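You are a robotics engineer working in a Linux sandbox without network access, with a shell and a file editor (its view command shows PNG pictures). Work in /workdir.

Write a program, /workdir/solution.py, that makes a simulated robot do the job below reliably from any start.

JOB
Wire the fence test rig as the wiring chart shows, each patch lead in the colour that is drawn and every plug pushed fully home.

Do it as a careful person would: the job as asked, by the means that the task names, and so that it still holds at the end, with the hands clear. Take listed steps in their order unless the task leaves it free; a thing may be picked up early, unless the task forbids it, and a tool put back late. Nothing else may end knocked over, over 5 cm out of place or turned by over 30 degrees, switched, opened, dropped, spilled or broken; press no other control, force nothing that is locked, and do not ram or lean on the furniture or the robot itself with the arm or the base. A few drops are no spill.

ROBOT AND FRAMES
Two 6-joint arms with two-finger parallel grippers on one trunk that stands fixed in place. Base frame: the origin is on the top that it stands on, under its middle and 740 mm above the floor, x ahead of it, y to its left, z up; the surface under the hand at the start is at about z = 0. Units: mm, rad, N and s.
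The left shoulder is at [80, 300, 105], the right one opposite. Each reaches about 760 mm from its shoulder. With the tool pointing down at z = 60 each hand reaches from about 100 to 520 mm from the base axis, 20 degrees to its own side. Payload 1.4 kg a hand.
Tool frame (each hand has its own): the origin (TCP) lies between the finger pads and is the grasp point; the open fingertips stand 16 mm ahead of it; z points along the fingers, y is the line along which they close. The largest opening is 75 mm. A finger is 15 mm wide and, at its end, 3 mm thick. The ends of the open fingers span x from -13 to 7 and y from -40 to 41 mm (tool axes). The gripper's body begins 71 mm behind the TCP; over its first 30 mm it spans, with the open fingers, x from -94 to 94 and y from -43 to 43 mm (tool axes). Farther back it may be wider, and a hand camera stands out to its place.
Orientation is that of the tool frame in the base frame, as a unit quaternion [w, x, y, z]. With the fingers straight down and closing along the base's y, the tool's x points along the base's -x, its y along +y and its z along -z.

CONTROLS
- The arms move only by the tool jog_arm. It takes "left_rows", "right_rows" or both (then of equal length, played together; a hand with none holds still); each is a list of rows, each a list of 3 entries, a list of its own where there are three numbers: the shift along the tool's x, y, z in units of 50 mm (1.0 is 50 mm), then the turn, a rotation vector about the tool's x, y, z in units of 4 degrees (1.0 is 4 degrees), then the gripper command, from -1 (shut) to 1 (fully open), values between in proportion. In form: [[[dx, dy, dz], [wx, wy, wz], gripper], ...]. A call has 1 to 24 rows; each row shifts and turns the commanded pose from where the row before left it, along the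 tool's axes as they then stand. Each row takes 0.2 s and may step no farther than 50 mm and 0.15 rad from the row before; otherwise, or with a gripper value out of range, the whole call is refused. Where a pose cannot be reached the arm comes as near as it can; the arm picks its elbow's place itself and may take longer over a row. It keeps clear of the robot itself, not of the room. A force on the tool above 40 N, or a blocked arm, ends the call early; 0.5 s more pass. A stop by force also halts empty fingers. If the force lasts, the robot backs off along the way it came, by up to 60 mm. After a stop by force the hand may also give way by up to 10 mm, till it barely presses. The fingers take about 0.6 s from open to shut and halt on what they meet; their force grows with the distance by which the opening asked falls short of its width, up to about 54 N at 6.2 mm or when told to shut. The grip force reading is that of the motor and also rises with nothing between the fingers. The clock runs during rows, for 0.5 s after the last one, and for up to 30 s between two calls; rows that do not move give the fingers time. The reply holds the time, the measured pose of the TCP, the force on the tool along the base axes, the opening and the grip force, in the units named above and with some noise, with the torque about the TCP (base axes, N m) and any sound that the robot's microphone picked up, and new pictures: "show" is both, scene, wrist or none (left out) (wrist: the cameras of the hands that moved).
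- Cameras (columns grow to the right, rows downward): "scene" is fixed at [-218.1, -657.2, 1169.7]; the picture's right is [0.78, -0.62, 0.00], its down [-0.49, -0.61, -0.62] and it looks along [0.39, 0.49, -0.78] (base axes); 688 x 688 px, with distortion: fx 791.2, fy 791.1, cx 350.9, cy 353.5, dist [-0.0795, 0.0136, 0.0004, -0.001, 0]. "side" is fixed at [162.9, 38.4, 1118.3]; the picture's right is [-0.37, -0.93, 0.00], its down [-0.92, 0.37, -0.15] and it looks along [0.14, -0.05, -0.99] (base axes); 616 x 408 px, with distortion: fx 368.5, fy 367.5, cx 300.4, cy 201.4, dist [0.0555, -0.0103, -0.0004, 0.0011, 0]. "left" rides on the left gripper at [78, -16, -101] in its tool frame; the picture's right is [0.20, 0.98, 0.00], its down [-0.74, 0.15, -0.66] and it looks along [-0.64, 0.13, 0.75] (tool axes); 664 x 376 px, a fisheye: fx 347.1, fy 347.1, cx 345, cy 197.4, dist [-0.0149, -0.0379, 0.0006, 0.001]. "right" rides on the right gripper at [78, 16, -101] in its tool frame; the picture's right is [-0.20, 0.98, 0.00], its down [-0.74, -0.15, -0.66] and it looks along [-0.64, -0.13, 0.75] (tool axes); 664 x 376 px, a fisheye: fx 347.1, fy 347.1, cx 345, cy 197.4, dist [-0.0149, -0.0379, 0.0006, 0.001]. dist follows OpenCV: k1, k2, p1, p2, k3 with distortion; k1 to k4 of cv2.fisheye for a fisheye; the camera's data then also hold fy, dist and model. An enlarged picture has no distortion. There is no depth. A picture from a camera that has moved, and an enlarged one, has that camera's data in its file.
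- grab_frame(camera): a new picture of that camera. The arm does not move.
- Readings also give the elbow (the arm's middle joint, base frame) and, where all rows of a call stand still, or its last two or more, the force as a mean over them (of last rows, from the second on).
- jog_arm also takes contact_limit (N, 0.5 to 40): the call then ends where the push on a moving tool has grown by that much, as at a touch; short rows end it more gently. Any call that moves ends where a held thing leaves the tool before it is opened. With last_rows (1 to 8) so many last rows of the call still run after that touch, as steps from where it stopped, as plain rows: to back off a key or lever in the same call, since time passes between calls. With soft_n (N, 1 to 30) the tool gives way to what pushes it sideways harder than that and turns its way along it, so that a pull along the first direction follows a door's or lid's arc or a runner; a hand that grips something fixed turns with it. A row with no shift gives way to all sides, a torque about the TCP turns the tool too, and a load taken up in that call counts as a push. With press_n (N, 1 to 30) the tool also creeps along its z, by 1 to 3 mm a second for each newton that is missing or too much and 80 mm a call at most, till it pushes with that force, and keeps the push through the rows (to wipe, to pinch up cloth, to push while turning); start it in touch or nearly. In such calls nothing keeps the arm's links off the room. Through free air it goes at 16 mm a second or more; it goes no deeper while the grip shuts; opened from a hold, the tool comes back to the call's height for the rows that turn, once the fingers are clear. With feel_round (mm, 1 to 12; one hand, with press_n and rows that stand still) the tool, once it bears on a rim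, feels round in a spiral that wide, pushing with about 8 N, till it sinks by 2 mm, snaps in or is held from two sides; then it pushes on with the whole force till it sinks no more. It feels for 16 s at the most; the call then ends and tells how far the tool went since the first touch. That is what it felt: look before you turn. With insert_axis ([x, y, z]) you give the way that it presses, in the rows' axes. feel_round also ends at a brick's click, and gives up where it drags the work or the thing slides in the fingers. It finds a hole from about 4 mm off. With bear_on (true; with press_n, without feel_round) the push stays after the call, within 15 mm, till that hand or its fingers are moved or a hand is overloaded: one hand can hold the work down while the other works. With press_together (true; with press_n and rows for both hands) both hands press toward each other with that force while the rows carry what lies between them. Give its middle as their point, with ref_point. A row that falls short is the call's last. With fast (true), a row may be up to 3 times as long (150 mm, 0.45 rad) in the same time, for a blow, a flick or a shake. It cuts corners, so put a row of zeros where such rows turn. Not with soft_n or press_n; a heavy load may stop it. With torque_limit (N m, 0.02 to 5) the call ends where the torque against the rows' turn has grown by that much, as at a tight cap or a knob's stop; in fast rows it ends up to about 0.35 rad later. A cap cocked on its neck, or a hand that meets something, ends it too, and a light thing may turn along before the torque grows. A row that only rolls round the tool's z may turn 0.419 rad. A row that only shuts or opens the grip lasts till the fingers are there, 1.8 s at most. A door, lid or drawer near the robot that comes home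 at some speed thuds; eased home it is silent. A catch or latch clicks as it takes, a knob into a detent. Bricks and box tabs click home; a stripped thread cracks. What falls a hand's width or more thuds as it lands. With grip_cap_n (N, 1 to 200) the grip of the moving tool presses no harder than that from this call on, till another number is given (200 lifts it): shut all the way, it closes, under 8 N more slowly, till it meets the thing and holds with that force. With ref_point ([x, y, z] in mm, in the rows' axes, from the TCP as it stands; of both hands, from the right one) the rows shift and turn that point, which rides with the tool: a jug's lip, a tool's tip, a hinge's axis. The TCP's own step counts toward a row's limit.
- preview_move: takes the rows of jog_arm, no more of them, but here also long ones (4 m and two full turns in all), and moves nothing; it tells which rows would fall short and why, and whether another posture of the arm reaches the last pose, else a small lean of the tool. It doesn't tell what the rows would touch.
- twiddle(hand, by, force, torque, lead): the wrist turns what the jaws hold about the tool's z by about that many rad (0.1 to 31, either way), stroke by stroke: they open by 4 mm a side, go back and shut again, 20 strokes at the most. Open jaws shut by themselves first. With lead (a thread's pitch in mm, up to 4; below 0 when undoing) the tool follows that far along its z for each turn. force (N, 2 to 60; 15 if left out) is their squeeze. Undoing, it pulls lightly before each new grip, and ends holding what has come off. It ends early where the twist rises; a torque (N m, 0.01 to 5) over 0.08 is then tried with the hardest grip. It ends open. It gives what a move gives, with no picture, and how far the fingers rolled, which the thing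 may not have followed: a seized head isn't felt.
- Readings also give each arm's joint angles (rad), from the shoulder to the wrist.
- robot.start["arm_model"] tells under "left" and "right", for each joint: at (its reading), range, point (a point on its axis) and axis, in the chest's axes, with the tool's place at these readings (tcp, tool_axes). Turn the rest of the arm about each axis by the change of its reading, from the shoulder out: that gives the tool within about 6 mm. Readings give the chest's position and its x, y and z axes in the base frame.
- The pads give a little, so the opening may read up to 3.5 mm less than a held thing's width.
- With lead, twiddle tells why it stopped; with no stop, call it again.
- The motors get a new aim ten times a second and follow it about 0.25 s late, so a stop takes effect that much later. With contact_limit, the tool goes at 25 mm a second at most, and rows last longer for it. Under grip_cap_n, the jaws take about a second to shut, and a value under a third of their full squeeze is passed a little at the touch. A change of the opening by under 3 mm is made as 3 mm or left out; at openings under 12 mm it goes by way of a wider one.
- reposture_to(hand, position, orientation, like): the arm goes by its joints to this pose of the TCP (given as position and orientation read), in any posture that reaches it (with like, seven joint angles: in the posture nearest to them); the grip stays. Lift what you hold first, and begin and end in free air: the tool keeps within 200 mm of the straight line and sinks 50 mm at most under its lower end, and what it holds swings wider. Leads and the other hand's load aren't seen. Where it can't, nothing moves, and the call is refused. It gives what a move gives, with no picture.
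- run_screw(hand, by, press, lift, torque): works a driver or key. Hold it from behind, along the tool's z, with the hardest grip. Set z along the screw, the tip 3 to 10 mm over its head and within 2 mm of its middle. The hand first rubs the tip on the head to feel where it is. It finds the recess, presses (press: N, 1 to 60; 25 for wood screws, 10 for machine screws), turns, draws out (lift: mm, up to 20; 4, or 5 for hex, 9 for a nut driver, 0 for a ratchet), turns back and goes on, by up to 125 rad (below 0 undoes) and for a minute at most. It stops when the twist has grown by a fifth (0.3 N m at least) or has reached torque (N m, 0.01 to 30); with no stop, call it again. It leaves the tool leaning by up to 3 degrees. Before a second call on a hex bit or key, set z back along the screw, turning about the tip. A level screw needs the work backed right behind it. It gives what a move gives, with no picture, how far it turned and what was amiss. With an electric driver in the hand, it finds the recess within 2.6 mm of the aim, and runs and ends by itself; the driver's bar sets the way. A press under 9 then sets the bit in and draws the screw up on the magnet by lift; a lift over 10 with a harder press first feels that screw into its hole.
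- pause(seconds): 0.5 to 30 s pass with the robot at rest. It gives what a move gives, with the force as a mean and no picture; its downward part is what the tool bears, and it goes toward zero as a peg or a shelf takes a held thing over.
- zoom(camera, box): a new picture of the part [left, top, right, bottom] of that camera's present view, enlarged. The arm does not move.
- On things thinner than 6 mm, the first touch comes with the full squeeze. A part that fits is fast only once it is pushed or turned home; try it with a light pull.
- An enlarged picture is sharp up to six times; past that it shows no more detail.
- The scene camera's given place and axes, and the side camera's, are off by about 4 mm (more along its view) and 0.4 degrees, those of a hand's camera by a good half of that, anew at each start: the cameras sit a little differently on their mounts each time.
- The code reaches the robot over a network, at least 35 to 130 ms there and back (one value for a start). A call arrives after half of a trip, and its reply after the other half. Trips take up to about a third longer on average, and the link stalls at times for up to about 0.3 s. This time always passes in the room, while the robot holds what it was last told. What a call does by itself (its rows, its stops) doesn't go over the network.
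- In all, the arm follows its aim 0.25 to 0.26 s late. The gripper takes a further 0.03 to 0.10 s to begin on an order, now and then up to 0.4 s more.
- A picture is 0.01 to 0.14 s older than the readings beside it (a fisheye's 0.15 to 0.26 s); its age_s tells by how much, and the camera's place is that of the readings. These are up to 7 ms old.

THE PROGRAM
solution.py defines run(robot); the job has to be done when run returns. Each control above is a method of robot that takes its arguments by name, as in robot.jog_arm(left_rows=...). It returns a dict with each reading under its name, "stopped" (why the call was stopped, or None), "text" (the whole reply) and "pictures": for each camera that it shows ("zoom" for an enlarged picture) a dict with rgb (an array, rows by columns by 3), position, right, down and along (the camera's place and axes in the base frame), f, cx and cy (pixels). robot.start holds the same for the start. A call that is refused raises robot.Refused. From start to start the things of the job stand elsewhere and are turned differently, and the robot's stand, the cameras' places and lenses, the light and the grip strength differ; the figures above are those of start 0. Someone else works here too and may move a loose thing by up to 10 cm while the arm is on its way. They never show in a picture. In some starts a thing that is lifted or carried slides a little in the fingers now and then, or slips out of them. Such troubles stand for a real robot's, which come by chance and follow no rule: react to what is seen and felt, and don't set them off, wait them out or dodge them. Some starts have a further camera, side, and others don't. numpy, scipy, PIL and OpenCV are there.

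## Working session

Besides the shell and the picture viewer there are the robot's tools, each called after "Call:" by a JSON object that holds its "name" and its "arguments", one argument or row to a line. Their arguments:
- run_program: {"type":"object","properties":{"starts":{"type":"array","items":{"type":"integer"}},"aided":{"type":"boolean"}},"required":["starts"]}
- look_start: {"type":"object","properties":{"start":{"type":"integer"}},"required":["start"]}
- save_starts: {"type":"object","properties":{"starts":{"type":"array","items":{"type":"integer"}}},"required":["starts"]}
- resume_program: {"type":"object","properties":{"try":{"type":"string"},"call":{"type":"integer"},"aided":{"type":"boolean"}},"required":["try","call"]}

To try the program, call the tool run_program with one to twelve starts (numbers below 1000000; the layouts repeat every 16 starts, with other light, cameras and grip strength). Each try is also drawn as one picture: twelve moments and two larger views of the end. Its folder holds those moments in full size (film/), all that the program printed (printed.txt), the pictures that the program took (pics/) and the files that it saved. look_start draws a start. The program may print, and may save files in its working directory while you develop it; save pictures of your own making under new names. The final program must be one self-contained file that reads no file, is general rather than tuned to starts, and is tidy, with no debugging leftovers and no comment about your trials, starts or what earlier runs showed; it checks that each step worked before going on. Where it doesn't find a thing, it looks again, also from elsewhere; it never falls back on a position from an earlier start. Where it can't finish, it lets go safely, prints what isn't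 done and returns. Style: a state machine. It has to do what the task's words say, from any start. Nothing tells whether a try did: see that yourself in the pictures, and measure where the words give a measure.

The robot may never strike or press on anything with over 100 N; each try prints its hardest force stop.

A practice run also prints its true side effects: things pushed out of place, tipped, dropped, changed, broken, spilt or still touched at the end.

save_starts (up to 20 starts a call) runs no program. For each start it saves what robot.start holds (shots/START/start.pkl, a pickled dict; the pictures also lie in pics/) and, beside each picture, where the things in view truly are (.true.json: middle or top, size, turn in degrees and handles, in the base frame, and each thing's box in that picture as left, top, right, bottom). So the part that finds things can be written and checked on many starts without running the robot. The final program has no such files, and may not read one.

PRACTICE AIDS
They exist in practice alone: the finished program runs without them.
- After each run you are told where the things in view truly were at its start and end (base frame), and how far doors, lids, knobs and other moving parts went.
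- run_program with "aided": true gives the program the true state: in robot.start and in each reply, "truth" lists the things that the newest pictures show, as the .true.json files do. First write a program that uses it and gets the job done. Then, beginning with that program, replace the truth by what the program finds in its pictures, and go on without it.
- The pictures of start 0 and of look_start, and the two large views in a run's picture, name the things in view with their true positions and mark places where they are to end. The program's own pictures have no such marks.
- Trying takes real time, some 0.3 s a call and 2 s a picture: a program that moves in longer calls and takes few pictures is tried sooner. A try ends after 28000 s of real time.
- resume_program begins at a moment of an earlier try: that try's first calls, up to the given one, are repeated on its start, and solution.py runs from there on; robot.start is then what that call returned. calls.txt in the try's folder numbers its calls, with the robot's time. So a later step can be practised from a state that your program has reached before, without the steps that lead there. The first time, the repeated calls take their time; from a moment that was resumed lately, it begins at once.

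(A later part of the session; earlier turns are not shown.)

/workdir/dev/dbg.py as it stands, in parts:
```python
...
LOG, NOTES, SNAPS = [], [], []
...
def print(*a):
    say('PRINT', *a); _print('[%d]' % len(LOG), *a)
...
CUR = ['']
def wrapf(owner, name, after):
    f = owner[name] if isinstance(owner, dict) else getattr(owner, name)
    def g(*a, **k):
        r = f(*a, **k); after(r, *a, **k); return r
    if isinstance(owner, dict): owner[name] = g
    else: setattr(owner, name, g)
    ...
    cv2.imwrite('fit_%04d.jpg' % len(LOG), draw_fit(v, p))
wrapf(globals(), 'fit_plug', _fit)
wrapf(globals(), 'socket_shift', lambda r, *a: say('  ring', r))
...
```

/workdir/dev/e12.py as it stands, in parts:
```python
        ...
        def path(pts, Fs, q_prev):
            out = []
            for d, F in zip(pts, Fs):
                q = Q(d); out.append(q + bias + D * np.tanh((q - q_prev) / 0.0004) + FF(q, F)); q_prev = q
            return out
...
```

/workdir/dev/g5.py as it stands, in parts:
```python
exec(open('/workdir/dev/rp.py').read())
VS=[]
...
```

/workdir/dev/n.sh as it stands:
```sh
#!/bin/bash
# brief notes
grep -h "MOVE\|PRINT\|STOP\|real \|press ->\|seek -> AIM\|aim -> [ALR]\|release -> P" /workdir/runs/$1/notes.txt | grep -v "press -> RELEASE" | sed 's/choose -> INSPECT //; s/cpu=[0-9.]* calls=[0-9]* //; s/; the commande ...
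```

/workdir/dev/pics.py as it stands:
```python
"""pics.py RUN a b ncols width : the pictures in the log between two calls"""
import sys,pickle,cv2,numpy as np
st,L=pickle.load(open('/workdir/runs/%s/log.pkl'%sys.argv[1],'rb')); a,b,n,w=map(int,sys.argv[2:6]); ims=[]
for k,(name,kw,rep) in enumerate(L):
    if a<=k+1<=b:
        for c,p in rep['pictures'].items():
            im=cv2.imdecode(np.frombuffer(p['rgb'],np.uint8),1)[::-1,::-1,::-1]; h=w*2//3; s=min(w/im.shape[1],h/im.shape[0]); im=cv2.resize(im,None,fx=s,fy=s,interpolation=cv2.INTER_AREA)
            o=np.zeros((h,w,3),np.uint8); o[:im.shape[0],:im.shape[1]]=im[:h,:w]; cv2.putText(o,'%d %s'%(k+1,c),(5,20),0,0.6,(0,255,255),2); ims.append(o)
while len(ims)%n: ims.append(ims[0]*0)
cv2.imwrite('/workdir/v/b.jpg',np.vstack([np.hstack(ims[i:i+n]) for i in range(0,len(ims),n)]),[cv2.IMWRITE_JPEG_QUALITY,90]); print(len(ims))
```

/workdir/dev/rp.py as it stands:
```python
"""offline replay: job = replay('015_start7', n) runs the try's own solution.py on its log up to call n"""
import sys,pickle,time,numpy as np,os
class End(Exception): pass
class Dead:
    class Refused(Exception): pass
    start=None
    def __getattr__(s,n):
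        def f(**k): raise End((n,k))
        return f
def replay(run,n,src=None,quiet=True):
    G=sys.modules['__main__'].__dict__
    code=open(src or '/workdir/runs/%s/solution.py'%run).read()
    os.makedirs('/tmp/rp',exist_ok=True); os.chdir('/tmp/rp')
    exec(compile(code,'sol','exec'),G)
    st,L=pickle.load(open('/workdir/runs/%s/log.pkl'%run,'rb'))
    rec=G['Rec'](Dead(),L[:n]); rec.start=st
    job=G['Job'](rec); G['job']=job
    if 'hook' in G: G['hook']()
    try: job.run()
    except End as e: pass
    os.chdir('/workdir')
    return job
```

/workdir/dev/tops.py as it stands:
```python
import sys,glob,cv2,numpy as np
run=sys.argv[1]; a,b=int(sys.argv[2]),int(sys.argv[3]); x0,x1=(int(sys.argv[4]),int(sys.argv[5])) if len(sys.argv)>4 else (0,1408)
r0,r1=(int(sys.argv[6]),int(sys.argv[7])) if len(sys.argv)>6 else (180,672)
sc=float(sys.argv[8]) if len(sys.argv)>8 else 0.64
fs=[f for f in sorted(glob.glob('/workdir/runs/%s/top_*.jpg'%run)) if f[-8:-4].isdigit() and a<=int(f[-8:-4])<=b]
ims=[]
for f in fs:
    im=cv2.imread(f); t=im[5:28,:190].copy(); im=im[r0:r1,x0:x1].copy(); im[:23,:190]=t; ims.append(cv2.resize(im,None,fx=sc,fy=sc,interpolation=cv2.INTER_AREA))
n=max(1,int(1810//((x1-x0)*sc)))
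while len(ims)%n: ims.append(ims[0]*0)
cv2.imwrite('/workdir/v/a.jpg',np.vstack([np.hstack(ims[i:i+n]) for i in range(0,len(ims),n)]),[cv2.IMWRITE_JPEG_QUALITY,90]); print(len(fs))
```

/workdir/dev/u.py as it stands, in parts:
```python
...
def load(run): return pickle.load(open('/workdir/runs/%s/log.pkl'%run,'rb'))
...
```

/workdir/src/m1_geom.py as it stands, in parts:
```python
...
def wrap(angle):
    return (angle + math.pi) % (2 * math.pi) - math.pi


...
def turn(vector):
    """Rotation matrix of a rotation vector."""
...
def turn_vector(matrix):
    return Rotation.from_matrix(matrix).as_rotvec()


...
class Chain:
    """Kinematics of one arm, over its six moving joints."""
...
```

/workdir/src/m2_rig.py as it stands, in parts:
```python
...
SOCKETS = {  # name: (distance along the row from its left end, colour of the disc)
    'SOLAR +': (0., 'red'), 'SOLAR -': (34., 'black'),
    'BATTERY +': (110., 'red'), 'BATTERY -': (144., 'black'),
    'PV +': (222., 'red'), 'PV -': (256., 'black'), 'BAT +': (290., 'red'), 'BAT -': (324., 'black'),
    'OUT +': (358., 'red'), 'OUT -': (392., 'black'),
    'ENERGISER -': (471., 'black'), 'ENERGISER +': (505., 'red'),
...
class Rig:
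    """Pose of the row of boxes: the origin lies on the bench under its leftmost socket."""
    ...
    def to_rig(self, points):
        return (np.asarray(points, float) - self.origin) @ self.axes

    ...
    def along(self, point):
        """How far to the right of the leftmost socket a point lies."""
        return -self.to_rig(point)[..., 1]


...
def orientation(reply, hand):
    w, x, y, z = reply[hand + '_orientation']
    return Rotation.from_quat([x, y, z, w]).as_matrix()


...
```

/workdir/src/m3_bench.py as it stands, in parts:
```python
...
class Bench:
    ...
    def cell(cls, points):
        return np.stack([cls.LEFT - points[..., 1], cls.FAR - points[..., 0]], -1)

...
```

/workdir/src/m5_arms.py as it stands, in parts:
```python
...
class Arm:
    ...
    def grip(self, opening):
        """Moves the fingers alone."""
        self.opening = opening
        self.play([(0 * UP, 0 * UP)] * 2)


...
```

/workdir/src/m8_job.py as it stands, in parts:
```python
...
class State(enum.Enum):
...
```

```bash
cd /workdir; sed -n '/^\[60[4-9]\]/p;/^\[61[0-4]\]/p' runs/019_start1/notes.txt | cut -c1-220; cat > /tmp/a.py <<'EOF'
exec(open('/workdir/dev/t.py').read())
np.set_printoptions(precision=2,suppress=True,linewidth=200)
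st,L=pickle.load(open('/workdir/runs/019_start1/log.pkl','rb'))
for n in range(607,614):
    name,kw,rep=L[n-1]; prev=L[n-2][2]
    p,R=np.array(prev['left_position']),orientation(prev,'left')
    for sh,sp,g in kw['left_rows']:
        p=p+R@np.array(sh)*50; R=R@turn(np.radians(sp)*4)
    print(n,len(kw['left_rows']),'expected',p,'got',rep['left_position'],'rot err',turn_vector(R.T@orientation(rep,'left')),'dt',rep['time']-prev['time'],rep['left_joint angles'],rep['left_contact_force'])
print(L[609][2]['text'][-600:])
EOF
python /tmp/a.py
```

```text
[604] survey -> CHOOSE t=1372 cpu=3.2 calls=6 
[604] choose -> TUG t=1372 cpu=0.4 calls=0 MOVE 28: left black end 1 u=169 hd=-45 -> None TUG u=29 d=264 hd=-81 tilt 0.3 False
[607]   settle err [-0.6 -0.  -0.2] fric [3.8 7.8 9.5 6.2 8.1 5.2]
[608]   slide err [-0.8  0.9  5.1] [ 0.3  0.1 -0.3] tipz 5.1
[609]   grip 0.0 1.9 59.0
[610]   slide err [31.5  0.7  7.8] [ 0.3 -7.5 -1.5] tipz 10.9
[611] STOP None ["left hand out of reach, approached as far as the arm canrow 1 (row 1: the arm can't take that pose from this posture; short by 0.0 mm and 0.14 rad)"]
[611]   grip 17.0 16.9 0.1
[612]   slide err [-37.9  -1.9 -12.2] [-0.2  0.8  0.3] tipz 17.8
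[612] tug -> SURVEY t=1390 cpu=0.4 calls=8 
[613] STOP None ["left hand out of reach, approached as far as the arm canrow 1 (row 1: the arm would meet the robot's body; short by 40.0 mm and 0.017 rad)"]
[613] PRINT survey: the left arm was stopped
[613] recover -> SURVEY t=1391 cpu=0.2 calls=0 
607 6 expected [278.35 261.8   47.99] got [276.2, 261.2, 46.4] rot err [-0.01 -0.02  0.01] dt 1.7000000000000455 [0.115, -0.314, 0.0, 2.395, 0.873, 1.237, -1.384] [-1.5, -0.1, -0.8]
608 7 expected [273.88 261.45  14.71] got [276.3, 262.0, 24.6] rot err [-0.  0. -0.] dt 2.0 [0.117, -0.279, 0.0, 2.463, 0.775, 1.244, -1.393] [-0.3, 0.2, 9.8]
609 2 expected [276.3 262.   24.6] got [274.1, 261.4, 24.1] rot err [ 0.01 -0.   -0.01] dt 1.099999999999909 [0.12, -0.279, 0.0, 2.463, 0.784, 1.243, -1.386] [-1.4, 0.5, 8.1]
610 9 expected [209.78 288.41  28.55] got [245.5, 288.7, 33.1] rot err [-0.12 -0.    0.08] dt 2.400000000000091 [-0.021, -0.571, 0.0, 2.609, 0.845, 1.223, -1.562] [5.0, -1.5, 1.5]
611 2 expected [245.5 288.7  33.1] got [249.8, 288.5, 35.1] rot err [-0.02  0.    0.01] dt 1.599999999999909 [-0.019, -0.574, 0.0, 2.608, 0.831, 1.223, -1.564] [1.6, 0.4, 1.0]
612 3 expected [215.22 292.32  51.98] got [175.8, 291.5, 35.9] rot err [ 0.02 -0.01 -0.  ] dt 1.2000000000000455 [-0.051, -0.768, 0.0, 2.639, 1.159, 1.229, -1.56] [0.1, -0.1, -2.6]
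613 12 expected [232.12 287.07 146.12] got [175.9, 291.6, 35.9] rot err [ 0.1  -0.22  0.5 ] dt 1.599999999999909 [-0.051, -0.768, 0.0, 2.639, 1.159, 1.229, -1.56] [0.6, 0.1, -1.5]
9
left_grip_force: 59.6
left_joint angles: [-0.021, -0.571, 0.0, 2.609, 0.845, 1.223, -1.562]
left_elbow: [-63.0, 297.0, 326.8]
right_position: [218.5, -448.4, 134.0]
right_orientation: [0.049, 0.37, 0.928, -0.017]
right_contact_force: [0.1, -0.8, 0.2]
right_torque: [0.0, -0.01, 0.0]
right_gripper_width: 0.0
right_grip_force: 39.6
right_joint angles: [-0.757, -0.136, 0.0, 1.902, 1.271, 1.566, 0.002]
right_elbow: [49.0, -288.8, 366.9]
left joints allow a turn about the tool's z of: [0.349, -0.873]
chest position: [0.2, -0.2, 105.0]
chest axes: [[1.0, 0.0, 0.0], [0.0, 1.0, 0.0], [0.0, 0.0, 1.0]]
```

```bash
cd /workdir; cat > /tmp/a.py <<'EOF'
exec(open('/workdir/dev/t.py').read())
np.set_printoptions(precision=2,suppress=True,linewidth=200)
Q=[];
for run in sorted(glob.glob('/workdir/runs/01[79]_*')):
    st,L=pickle.load(open(run+'/log.pkl','rb')); prev=st
    for n,(name,kw,rep) in enumerate(L):
        if name!='jog_arm': continue
        h='left' if 'left_rows' in kw else 'right'
        p,R=np.array(prev[h+'_position']),orientation(prev,h)
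        for sh,sp,g in kw[h+'_rows']:
            p=p+R@np.array(sh)*50; R=R@turn(np.radians(sp)*4)
        q=np.array(rep[h+'_joint angles'])[Chain.MOVING]; Q.append(q)
        err=np.linalg.norm(p-rep[h+'_position']); dt=rep['time']-prev['time']
        if 'out of reach' in rep['text']: print(run[-11:],n+1,q,[k for k in rep if 'reach' in k][0][55:150])
        prev=rep
Q=np.array(Q); print(len(Q)); print(np.percentile(Q,[0,0.2,1,50,99,99.8,100],axis=0))
EOF
python /tmp/a.py | awk '!s[$1 $9 $10 $11 $12 $13]++' | tail -40
```

```text
017_start11 463 [ 0.06  0.    1.71  1.22  1.28 -0.83] an
017_start11 464 [ 0.06 -0.01  1.72  1.22  1.28 -0.82] an
017_start11 465 [ 0.06 -0.01  1.73  1.22  1.28 -0.79] an
017_start11 466 [ 0.07 -0.02  1.74  1.21  1.29 -0.77] an
017_start11 467 [ 0.07 -0.03  1.75  1.2   1.3  -0.74] an
017_start11 468 [ 0.08 -0.04  1.75  1.2   1.31 -0.71] an
017_start11 469 [ 0.08 -0.04  1.76  1.19  1.32 -0.69] an
017_start11 470 [ 0.09 -0.05  1.77  1.19  1.33 -0.66] an
017_start11 471 [ 0.09 -0.05  1.78  1.18  1.34 -0.64] an
017_start11 472 [ 0.1  -0.06  1.78  1.18  1.35 -0.62] an
017_start11 473 [ 0.1  -0.06  1.79  1.18  1.36 -0.6 ] an
017_start11 474 [ 0.1  -0.07  1.8   1.17  1.36 -0.58] an
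017_start11 475 [ 0.11 -0.08  1.8   1.16  1.37 -0.57] an
017_start11 476 [ 0.11 -0.08  1.81  1.16  1.38 -0.55] an
/017_start2 485 [0.23 0.12 1.69 1.11 1.82 0.23] an
/017_start2 488 [ 0.38 -0.04  1.76  1.21  1.92  0.31] an
/017_start2 491 [ 0.77 -0.07  1.61  1.53  1.41  0.75] an
/017_start5 479 [-0.45  0.    1.67  1.45  1.76  0.32] an
/017_start7 384 [0.81 0.11 1.67 0.9  1.8  1.05] an
/017_start7 387 [ 0.6  -0.13  1.87  1.18  1.58  0.83] an
/017_start7 388 [ 0.6  -0.13  1.87  1.17  1.58  0.84] an
/019_start0 419 [1.38 1.04 0.73 0.73 1.87 0.38] n
/019_start0 926 [ 1.22  0.72  1.28  0.8   1.01 -1.14] an
/019_start1 611 [-0.02 -0.57  2.61  0.83  1.22 -1.56] n
/019_start7 528 [ 0.72 -0.31  1.92  1.3   1.65  0.8 ] n
/019_start7 533 [ 0.63 -0.2   1.87  1.33  1.54  0.06] n
/019_start7 534 [ 0.62 -0.21  1.89  1.32  1.54  0.09] n
/019_start7 535 [ 0.6  -0.22  1.9   1.32  1.54  0.12] n
/019_start7 536 [ 0.6  -0.23  1.91  1.31  1.55  0.14] n
/019_start7 537 [ 0.59 -0.24  1.92  1.31  1.55  0.16] n
/019_start7 538 [ 0.59 -0.24  1.93  1.31  1.56  0.2 ] n
/019_start7 539 [ 0.57 -0.26  1.95  1.3   1.56  0.22] n
/019_start7 540 [ 0.57 -0.26  1.95  1.3   1.57  0.24] n
/019_start7 541 [ 0.56 -0.26  1.95  1.3   1.57  0.25] n
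/019_start7 542 [ 0.56 -0.27  1.95  1.3   1.58  0.27] n
6374
[[-1.46 -1.4   0.37 -0.35  0.68 -1.97]
 [-1.06 -0.99  0.94 -0.2   0.81 -1.56]
 [-0.87 -0.74  1.15  0.02  0.99 -1.22]
 [ 0.4   0.03  2.01  0.43  1.65  0.26]
```

```bash
cd /workdir; for s in 4 5; do echo == $s; dev/n.sh 019_start$s | cut -c1-130; done;  python dev/tops.py 019_start2 0 1000 0 1408 100 672 0.32
```

```text
== 4
[63] t=130 MOVE 1: right red end 0 u=567 hd=-19 -> None RELAY u=775 d=150 hd=1 tilt 0.7 False
[83] t=189 MOVE 2: right green end 1 u=707 hd=-5 -> METER EARTH 
[105] t=240 MOVE 3: right green end 0 u=653 hd=-4 -> ENERGISER EARTH 
[127] t=291 MOVE 4: right yellow end 1 u=502 hd=-9 -> METER FENCE 
[151] t=346 MOVE 5: right yellow end 0 u=445 hd=59 -> ENERGISER FENCE 
[173] t=397 MOVE 6: right black end 1 u=391 hd=31 -> ENERGISER - 
[195] t=448 MOVE 7: right black end 0 u=347 hd=43 -> OUT - 
[217] t=497 MOVE 8: left red end 0 u=244 hd=15 -> None RELAY u=-165 d=10 hd=1 tilt 0.7 False
[239] t=561 MOVE 9: right black end 1 u=204 hd=-2 -> BAT - 
[264] t=615 MOVE 10: left black end 0 u=149 hd=42 -> BATTERY - 
[289] t=671 MOVE 11: left red end 1 u=121 hd=5 -> BAT + 
[311] t=717 MOVE 12: left red end 0 u=75 hd=59 -> BATTERY + 
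[333] t=768 MOVE 13: right red end 1 u=825 hd=-3 -> None RELAY u=457 d=134 hd=1 tilt 0.7 False
[354] t=826 MOVE 14: right red end 0 u=437 hd=-10 -> OUT + 
[376] t=873 MOVE 15: right red end 1 u=482 hd=-39 -> ENERGISER + 
[400] t=928 MOVE 16: left black end 0 u=-35 hd=-22 -> None RELAY u=120 d=134 hd=1 tilt 0.7 False
[421] t=979 MOVE 17: left black end 0 u=117 hd=-15 -> SOLAR - 
[443] t=1023 MOVE 18: left black end 1 u=160 hd=-21 -> PV - 
[447] PRINT Could not make out a black plug
[451] t=1041 MOVE 19: left black end 1 u=152 hd=-12 -> PV - 
[462] aim -> AIM t=1063 tip [-16.6   0.9   8.9]
[462] aim -> LAY_DOWN t=1063 tip [-16.6   0.9   8.9]
[470] t=1077 MOVE 20: right black end 1 u=240 hd=-31 -> PV - 
[498] t=1140 MOVE 21: left red end 0 u=-165 hd=1 -> None RELAY u=63 d=168 hd=24 tilt 0.7 False
[516] t=1188 MOVE 22: left red end 0 u=63 hd=-2 -> SOLAR + 
[540] t=1236 MOVE 23: left red end 1 u=113 hd=-0 -> PV + 
[563] PRINT The rig is wired as the chart shows.
[563] real 2277 s
== 5
[61] t=129 MOVE 1: right yellow end 0 u=465 hd=5 -> None RELAY u=755 d=150 hd=2 tilt 0.7 False
[82] t=193 MOVE 2: right black end 0 u=366 hd=19 -> OUT - 
[104] t=242 MOVE 3: right black end 1 u=435 hd=0 -> ENERGISER - 
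[126] t=289 MOVE 4: right red end 0 u=271 hd=-1 -> None RELAY u=264 d=270 hd=53 tilt 0.7 False
[145] t=344 MOVE 5: right black end 1 u=224 hd=-9 -> BAT - 
[171] t=408 MOVE 6: left black end 0 u=177 hd=31 -> BATTERY - 
[193] t=456 MOVE 7: left red end 1 u=125 hd=1 -> PV + 
[215] t=503 MOVE 8: left red end 0 u=65 hd=64 -> SOLAR + 
[237] t=554 MOVE 9: right red end 0 u=559 hd=25 -> OUT + 
[260] t=606 MOVE 10: right red end 1 u=563 hd=-37 -> ENERGISER + 
[282] t=653 MOVE 11: right green end 1 u=689 hd=-4 -> METER EARTH 
[304] t=700 MOVE 12: right green end 0 u=594 hd=41 -> ENERGISER EARTH 
[326] t=745 MOVE 13: right yellow end 0 u=756 hd=-8 -> ENERGISER FENCE 
[348] t=790 MOVE 14: right yellow end 1 u=787 hd=-71 -> METER FENCE 
[370] t=836 MOVE 15: right red end 0 u=265 hd=53 -> None RELAY u=175 d=134 hd=2 tilt 0.7 False
[389] t=886 MOVE 16: left red end 1 u=231 hd=3 -> BAT + 
[413] t=935 MOVE 17: left red end 0 u=176 hd=3 -> BATTERY + 
[417] PRINT Could not make out a red plug
[423] t=956 MOVE 18: left red end 0 u=176 hd=3 -> BATTERY + 
[427] PRINT Could not make out a red plug
[433] t=978 MOVE 19: left red end 0 u=175 hd=3 -> BATTERY + 
[437] PRINT Could not make out a red plug
[443] choose -> TUG t=999 MOVE 20: left red end 0 u=175 hd=3 -> None TUG u=190 d=270 hd=20 tilt 0.7 False
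[457] t=1030 MOVE 21: right red end 0 u=137 hd=80 -> None shift u=110 d=91 hd=2 tilt 0.7 False
[477] t=1079 MOVE 22: left red end 0 u=111 hd=15 -> BATTERY + 
[499] t=1123 MOVE 23: left black end 0 u=-69 hd=8 -> None RELAY u=120 d=206 hd=2 tilt 0.7 False
[517] t=1169 MOVE 24: left black end 0 u=116 hd=175 -> None RELAY u=297 d=221 hd=28 tilt 0.7 True
[538] t=1223 MOVE 25: left black end 1 u=345 hd=-105 -> None RELAY u=170 d=206 hd=2 tilt 0.7 False
[559] t=1279 MOVE 26: left black end 1 u=167 hd=0 -> PV - 
[575] seek -> AIM t=1319 tip [-11.    1.3  -3.8]
[593] t=1358 MOVE 27: left black end 0 u=101 hd=72 -> None shift u=34 d=163 hd=2 tilt 0.3 False
[611] choose -> TUG t=1398 MOVE 28: left black end 0 u=123 hd=2 -> None TUG u=147 d=176 hd=32 tilt 0.7 False
[625] t=1427 MOVE 29: left black end 0 u=130 hd=15 -> SOLAR - 
[644] PRINT The rig is wired as the chart shows.
[644] real 2523 s
31
```

View /workdir/v/a.jpg

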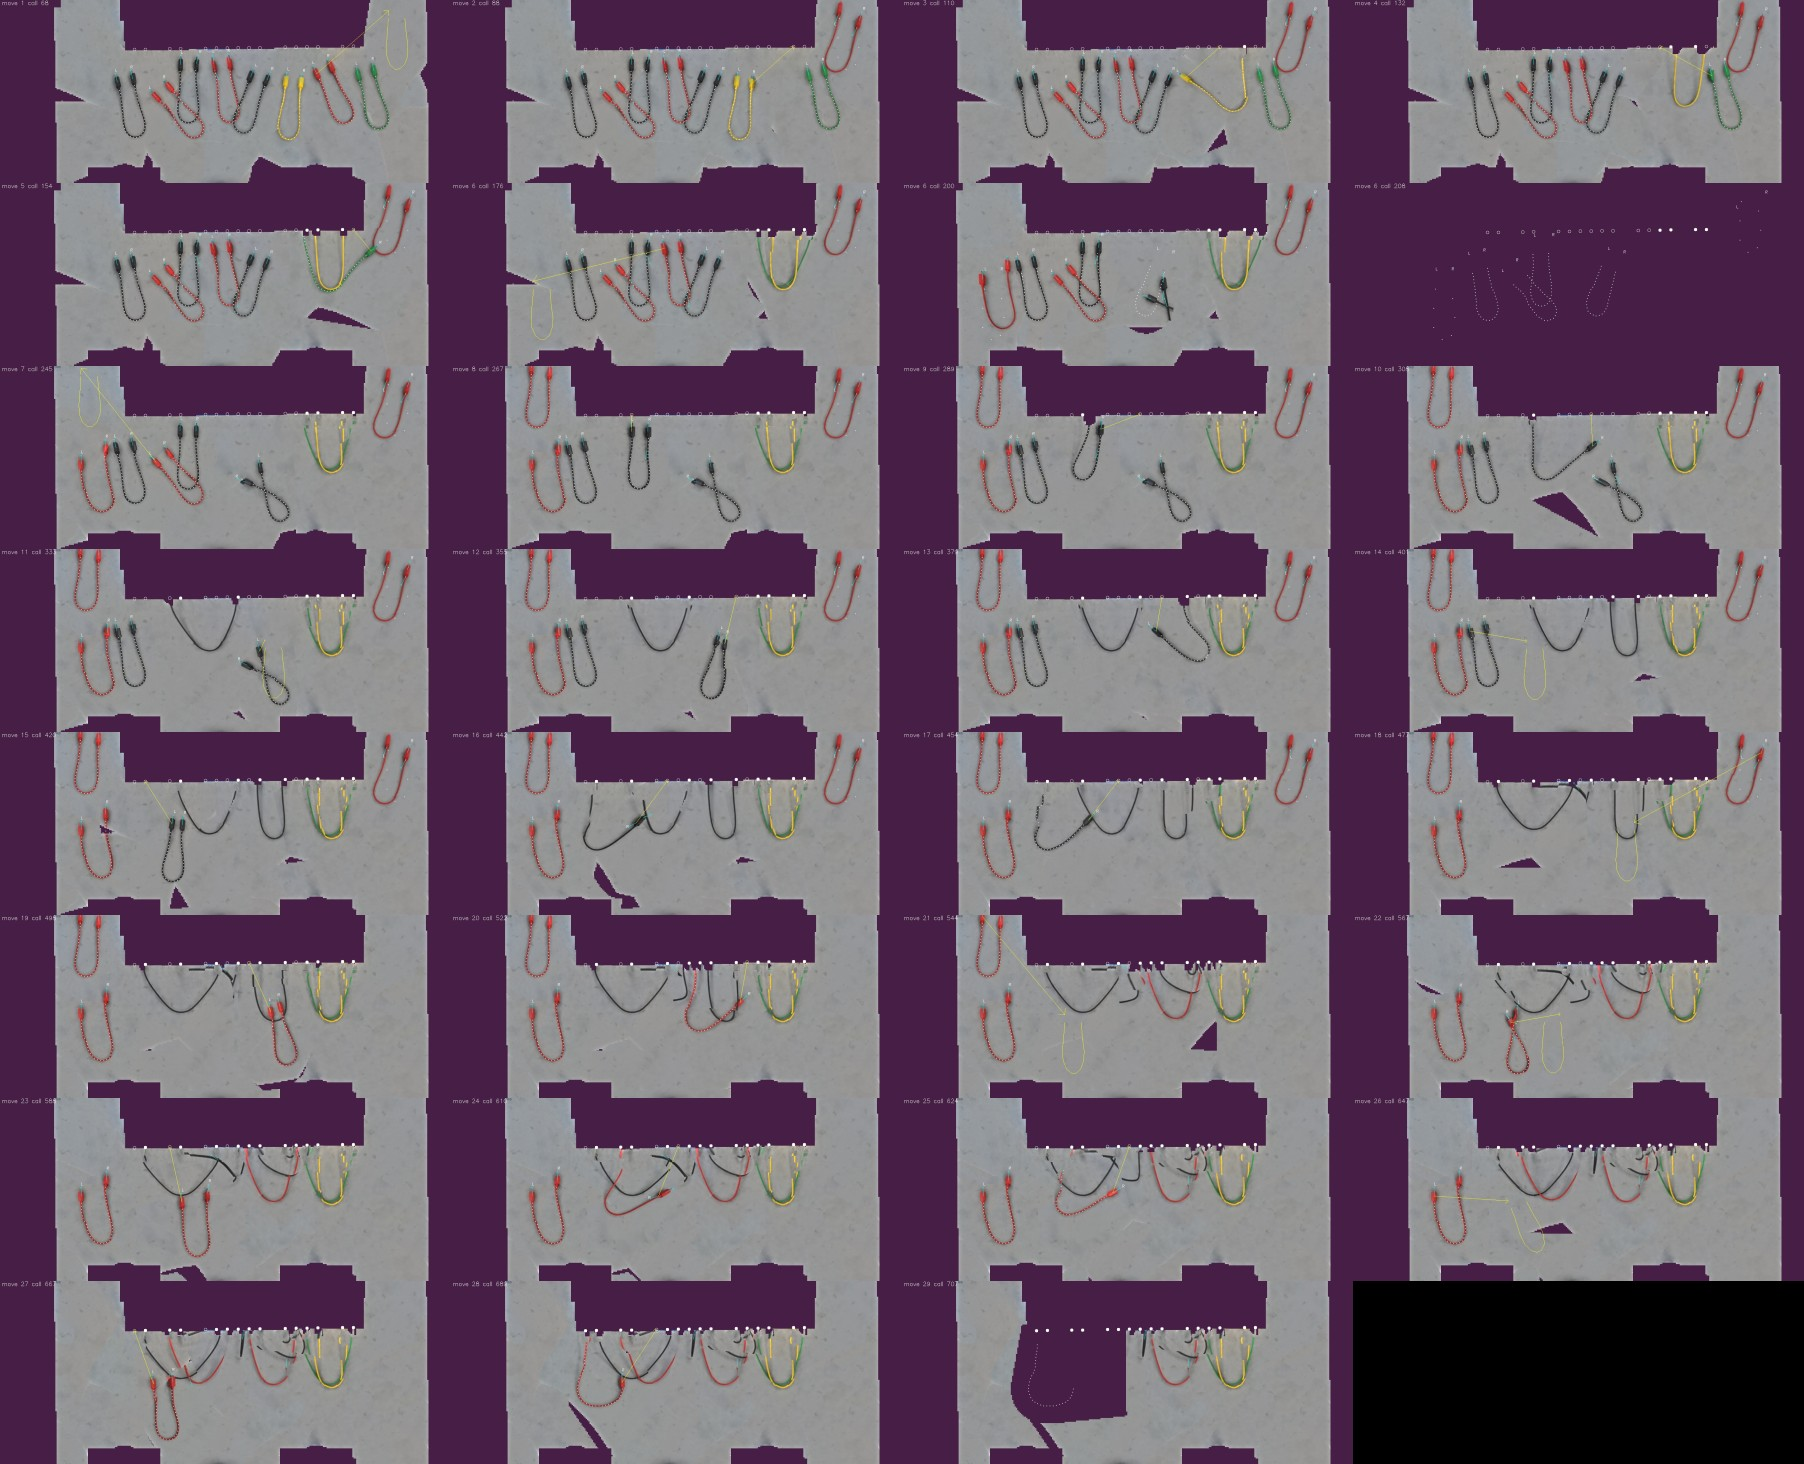

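```bash
cd /workdir; cat > dev/collect.py <<'EOF'
"""collect.py RUN : replays a try and stores the inspect views and the moves"""
import sys; sys.path.insert(0,'/workdir/dev')
exec(open('/workdir/dev/rp.py').read())
FITS,MOVES=[],[]
def P(p): return p if isinstance(p,str) else (p.colour,p.position.copy(),p.axes.copy(),p.score)
def hook():
    G=globals()
    def after(p,v,g,*a,**k):
        d=dict(v.__dict__); d['rgb']=v.rgb.astype(np.uint8)
        FITS.append(dict(n=len(LOG),state=CUR[0],view=d if CUR[0] in ('inspect','check','reseat') else None,guess=P(g),result=P(p),rig=job.calibration.values[-3:].copy(),filled=list(job.cell.filled)))
    wrapf(G,'fit_plug',after)
    def chosen(r,s):
        if r in (State.INSPECT,State.TUG):
            m=s.move
            MOVES.append(dict(n=len(LOG),rig=s.calibration.values[-3:].copy(),filled=list(s.cell.filled),leads=[(l.colour,[P(e) for e in l.ends],l.path) for l in s.leads],lead=s.leads.index(m.lead),end=m.end,socket=m.socket,spot=m.spot and P(m.spot),landing=m.landing and [P(e) for e in m.landing.ends],grip=(m.grip.hand,m.grip.tilt,m.grip.backward),tug=m.piece is not None))
    wrapf(Job,'choose',chosen)
run=sys.argv[1]; name=run
t0=time.time(); job=replay(run,10**6)
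pickle.dump((FITS,MOVES),open('/workdir/dev/data_%s.pkl'%name,'wb')); sys.stderr.write('%s %d %d %.0f\n'%(name,len(FITS),len(MOVES),time.time()-t0))
EOF
export OMP_NUM_THREADS=1; (for s in 0 2 4; do python dev/collect.py 019_start$s >/dev/null; done) & (for s in 1 5 7; do python dev/collect.py 019_start$s > /dev/null; done); wait; ls -la dev/data_*
```

```text
Still running in the background as job /tmp/bash_jobs.1000/bd144cca735e (pid 5276).019_start1 63 34 326
019_start0 63 34 445
```

```bash
cd /workdir; cat > dev/am.py <<'EOF'
exec(open('/workdir/dev/t.py').read())
np.set_printoptions(precision=0,suppress=True,linewidth=200)
rows=[];land=[]
for f in sorted(glob.glob('/workdir/dev/data_%s*.pkl'%sys.argv[1])):
    F,M=pickle.load(open(f,'rb'))
    for a,b in zip(M,M[1:]):
        rig=Rig(*a['rig']); col,ends,_=a['leads'][a['lead']]
        loc=lambda e:(rig.along(e[1]),-rig.to_rig(e[1])[0],math.degrees(wrap(math.atan2(e[2][1,0],e[2][0,0])-rig.heading)))
        if a['socket'] and a['socket'] in b['filled'] and not any(isinstance(e,str) for e in ends):
            nxt=[l for l in b['leads'] if a['socket'] in [e for e in l[1] if isinstance(e,str)]]
            if not nxt: continue
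            o2=[e for e in nxt[0][1] if not isinstance(e,str)][0]; way=2*a['end']-1
            p,o,o2=np.array(loc(ends[a['end']])),np.array(loc(ends[1-a['end']])),np.array(loc(o2)); su=SOCKETS[a['socket']][0]
            fl=np.array([way,1,way])
            rows.append(np.r_[way*(su-p[0]),p[1],way*p[2],way*(su-o[0]),o[1],way*o[2],(o2-o)[:2]*fl[:2],way*o2[2]])
        if a['landing']:
            e=a['end']; want=[np.array(loc(x)) for x in a['landing']]
            c=[l for l in b['leads'] if l[0]==col and not any(isinstance(x,str) for x in l[1])]
            if not c: continue
            got=min(([np.array(loc(x)) for x in l[1]][::s] for l in c for s in (1,-1)),key=lambda g:np.linalg.norm((g[e]-want[e])[:2]))
            way=1-2*e
            land.append((f[-10:-4],a['n'],a['grip'][0][0],a['grip'][1],e,want[e],got[e]-want[e],(got[1-e]-want[1-e])*[way,1,way]))
rows=np.array(rows); print('outward,depth,hd | second: lateral to socket, depth, hd | shift(toward socket), ddepth, new hd'); print(rows[np.argsort(rows[:,0])])
print('held error | free error (outward, depth, hd)')
for l in land: print(*l[:3],'%.1f'%l[3],*l[4:])
EOF
python dev/am.py 019
```

```text
outward,depth,hd | second: lateral to socket, depth, hd | shift(toward socket), ddepth, new hd
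[[ -27.   79.  -35.   13.   51.  -30.   -9.   -5.  -15.]
 [ -26.   84.  -17.   24.   75.  -16.  -19.  -34.    2.]
 [ -23.   62.   -6.   27.   57.   -5.   -4.  -17.   -5.]
 [ -21.   48.   13.   27.   59.   14.  -13.  -19.    9.]
 [  -5.  146.   -6.   45.  142.   -7.  -45.  -51.   39.]
 [  -1.   52.   -1.   50.   52.    2.   -6.   -7.    6.]
 [   1.  128.   15.   31.  133.   11.  -47.  -47.   30.]
 [  15.  134.    1.   49.  178.  -43.    5.   -3.   -8.]
 [  15.  126.   -7.   61.  142.   -6.  -27.  -24.   30.]
 [  18.   52.    1.  118.  127.   19.   -5.   -2.   45.]
 [  36.  173.   -2.  117.  145.    5.    1.   10. -105.]
 [  38.  148.   -8.   61.  133.  -17.  -38.  -25.   49.]
 [  49.  125.  -25.  116.  127.   23.  -12.    7.   54.]
 [  56.  167.   -4.  115.  161.   -0.    4.    1.   -0.]
 [  59.  110.   23.  106.  130.   23.   -8.   -5.   54.]
 [  59.  111.    1.  115.  118.   12.    1.   12.    1.]
 [  63.  161.    3.  110.  155.    0.   -3.    6.    1.]
 [  64.   85.  -10.  112.   59.  -12.    0.   -5.   23.]
 [  65.  135.   -1.  106.  156.  -17.  -25.  -19.   46.]
 [  65.  153.  -10.   96.  138.  -16.  -27.  -12.   46.]
 [  69.  118.   22.  130.   97.   27.   -3.    3.   35.]
 [  74.   94.   16.  113.  145.    7.  -20.  -16.   55.]
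 [  79.   80.   11.   98.  123.   -6.  -26.   -2.   40.]
 [  80.   66.   30.  125.   91.   28.    1.    0.   43.]
 [  81.  133.    9.  114.  137.    6.   -8.   -5. -115.]
 [  81.  130.   -0.  125.  124.   -0.   -6.    4.   -0.]
 [  82.  129.   -3.  137.   90.    4.  -22.    8.   49.]
 [  83.  131.   16.  118.  138.   14.   -8.    4.   22.]
 [  86.  146.   23.  158.  153.   27.   -3.   -6.   65.]
 [  89.  203.   -1.  140.  189.   -3.  -15.  -21.   71.]
 [  97.  148.   -1.  146.  148.   -1.  -12.  -15.   62.]
 [ 100.   48.  -10.  152.   42.   -9.    4.   -0.   29.]
 [ 120.   61.   -3.  170.   61.   -1.   -5.   -5.   41.]
 [ 131.   89.   -3.  183.   92.    2.   -4.  -12.   49.]
 [ 134.  115.   -8.  179.  106.   -8.   -7.  -10.   57.]
 [ 136.   43.   13.  186.   53.   15.    3.   -1.   40.]
 [ 136.   71.   -4.  187.   67.   -3.    2.   -3.   45.]
 [ 139.   47.   -8.  189.   40.   -7.    6.   -1.   38.]
 [ 148.   96.  -10.  205.   94.    1.    0.   -6.   58.]
 [ 154.  149.  -22.  198.  127.  -20.   -7.  -14.   64.]
 [ 161.   92.  -15.  207.   78.  -14.    8.  -10.   48.]
 [ 169.   79.    4.  220.   82.    4.    4.   -4.   58.]
 [ 183.  152.   10.  212.  158.    4.   -2.  -16.   73.]
 [ 184.   46.   11.  233.   50.    6.   12.    4.   52.]
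 [ 188.   66.   -7.  234.   61.   -7.   19.    3.   53.]
 [ 201.   69.  -23.  247.   49.  -21.   42.   20.   39.]]
held error | free error (outward, depth, hd)
start0 71 r 0.7 0 [775. 130.   0.] [ -5.  -3. -14.] [-10.  15. -17.]
start0 196 l 0.7 1 [616. 210. -52.] [ 1.  3. -0.] [12.  6.  3.]
start0 370 r 0.7 1 [455. 168. -23.] [-4.  2.  8.] [-38.  59.  28.]
start0 391 l 0.7 0 [175. 134.   0.] [ 0. -7. -6.] [-72. -33.  24.]
start0 413 l 0.7 1 [457. 134.   0.] [-306.  -25.    8.] [ 382.   79. -168.]
start0 504 l 0.7 1 [225. 134.   0.] [ 0.  1. -1.] [-9. 22. 17.]
start0 709 l 0.0 1 [-35. 130.   0.] [-57. -36.  -4.] [-113.  171.  163.]
start0 742 l 0.7 1 [457. 134.   0.] [ -0.  -9. -25.] [ 18.  -7. -23.]
start0 808 l 0.7 1 [170. 134.   0.] [-3. -2.  8.] [-19.   2.  14.]
start0 819 l 0.7 1 [170. 134.   0.] [ -0.  -2. 154.] [ 18. -56.   6.]
start0 868 l 0.3 0 [120. 134.   0.] [-5. -4.  0.] [-11. -10.   0.]
start1 66 r 0.7 0 [795. 190.   0.] [  8. -10. -20.] [ 32.  61. -34.]
start1 86 r 0.7 0 [395. 150.   0.] [-3. -5.  7.] [-14. -56.  16.]
start1 196 l 0.7 0 [-165.  -50.    0.] [-2.  1.  1.] [-12.  13.  10.]
start1 306 r 0.7 0 [586. 134.   0.] [ 3.  8. -6.] [-2. -8. -7.]
start1 371 r 0.7 1 [456. 134.   0.] [-4.  5. 26.] [ -32.  152. -176.]
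start1 391 r 0.7 0 [406. 134.   0.] [ 1.  0. -1.] [-15.  44.  43.]
start1 457 l 0.7 1 [134. 148.  23.] [ 2. -2. -0.] [ 24. -15.  -4.]
start1 522 l 0.0 0 [120. 134.   0.] [-4. -5.  3.] [  1. -44.  -4.]
start2 68 r 0.7 0 [ 795. -110.    0.] [ -4.  13. 157.] [ 12.  31. -18.]
start2 176 l 0.7 0 [-165.  150.    0.] [-4. -0.  0.] [ 22. -49.  -1.]
start2 245 l 0.7 0 [-165. -150.    0.] [-2. -2. -3.] [ 4. 13. -3.]
start2 333 l 0.7 0 [407. 134.   0.] [  4.  -1. -17.] [-23.  14.  -8.]
start2 401 l 0.7 0 [120. 134.   0.] [-5. -1. -9.] [-22.   3.  -6.]
start2 477 r 0.7 1 [457. 134.   0.] [-3.  4. 16.] [-17.  19. -10.]
start2 544 l 0.7 0 [ 86. 158.   0.] [ 6. -2. -0.] [-64.  24.  29.]
start2 567 l 0.7 1 [225. 158.   0.] [  2. -13.  -5.] [29. 15. -2.]
start2 647 l 0.7 0 [ 63. 168.  23.] [ -7.  -1. -19.] [  6.  13. -22.]
start4 63 r 0.7 0 [775. 150.   0.] [ 0. -4. -5.] [-1. -7. -4.]
start4 217 l 0.7 0 [-165.   10.    0.] [-2. -1. -1.] [ 2. -6. -5.]
start4 333 r 0.7 1 [457. 134.   0.] [ -1. -11.   6.] [-30. -54.  11.]
start4 400 l 0.7 0 [120. 134.   0.] [ -3.  -3. -16.] [-18.   4. -14.]
start4 498 l 0.7 0 [ 63. 168.  23.] [ -0.  -6. -26.] [  1.   6. -23.]
start5 61 r 0.7 0 [755. 150.   0.] [  0.  -1. -11.] [-20.   5.  -7.]
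start5 126 r 0.7 0 [264. 270.  52.] [ 5. -1. -1.] [11. 28.  6.]
start5 370 r 0.7 0 [175. 134.   0.] [ -0. -16.  12.] [  6. -23.   1.]
start5 499 l 0.7 0 [120. 206.   0.] [ -4.   2. 173.] [-13.   1. 171.]
start5 517 l 0.7 0 [297. 221.  26.] [ -0. -14.  33.] [   3.   27. -133.]
start5 538 l 0.7 1 [170. 206.   0.] [-3. -3. -1.] [  4. -17.   3.]
start7 100 l 0.7 1 [-95. 130.   0.] [-0. -5.  9.] [ -1.  10. -14.]
start7 127 l 0.7 0 [575. 130.   0.] [  1.  -2. -17.] [-19.   2. -10.]
start7 355 l 0.0 1 [425. 130.   0.] [ 1. -5.  1.] [-16. -22.   6.]
start7 375 l 0.7 1 [-115. -130.    0.] [-4.  1. 17.] [ -8.  28. -10.]
start7 393 l 0.3 0 [209. 134.   0.] [-3. -7. 19.] [ 47. -82.   1.]
start7 460 l 0.7 1 [223. 124.  23.] [-2. -6. -0.] [ 17. -47.  -4.]
```

```bash
cd /workdir; python dev/tops.py 019_start5 389 1000 280 880 230 672 1.0
```

```text
15
```

View /workdir/v/a.jpg

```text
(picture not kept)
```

```bash
cd /workdir; sed -n '/^\[59[3-9]\]/p;/^\[6[01][0-9]\]/p' runs/019_start5/notes.txt | cut -c1-170 | head -40; python dev/pics.py 019_start5 594 625 4 450
```

```text
[593] survey -> CHOOSE t=1358 cpu=3.6 calls=7 
[593] choose -> INSPECT t=1358 cpu=0.8 calls=0 MOVE 27: left black end 0 u=101 hd=72 -> None shift u=34 d=163 hd=2 tilt 0.3 False
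[597]   settle err [-1.8 -0.6 -2.1] fric [2.2 6.2 9.  5.7 5.2 5.6]
[598]   fit 0.86 black [310.5 166.3   8.8] moved [-1.8  2.1  1.9] [-10.9  -2.5   1.5] in hand [ 17.4   0.3 -29.4]
[598] inspect -> GRASP t=1373 cpu=1.0 calls=5 
[599]   slide err [-0.5  0.4  0.4] [ 0.  -0.1  0.1] tipz 20.9
[600]   slide err [-0.5 -0.5  2.3] [-0.2 -0.  -0.3] tipz 3.8
[601]   grip 0.0 13.6 51.0
[601] grasp -> LAY_DOWN t=1378 cpu=0.0 calls=3 
[603]   slide err [0.1 1.3 0.7] [ 0.1 -0.2 -0.3] tipz 5.7
[604]   grip 27.0 26.8 0.1
[605]   slide err [ 0.3  0.9 -0.4] [ 0.2 -0.  -0.4] tipz 32.3
[605] lay_down -> SURVEY t=1387 cpu=0.9 calls=4 
[611] survey -> CHOOSE t=1398 cpu=3.3 calls=6 
[611] choose -> TUG t=1398 cpu=0.6 calls=0 MOVE 28: left black end 0 u=123 hd=2 -> None TUG u=147 d=176 hd=32 tilt 0.7 False
[612] heard thud
[614]   settle err [-2.2  0.1 -0.4] fric [3.3 5.5 7.3 4.2 4.7 4.8]
[615]   slide err [ 1.7 -1.3  3.8] [-0.3 -0.4  0. ] tipz 3.9
[616]   grip 0.0 0.0 39.2
[617]   slide err [22.9 -3.8  9.7] [-1.7 -5.9  2.1] tipz 13.2
[618]   grip 17.0 16.3 0.1
[619]   slide err [22.6 -5.3  7.9] [-2.4 -6.   1.7] tipz 38.3
[619] tug -> SURVEY t=1414 cpu=0.4 calls=8 
8
```

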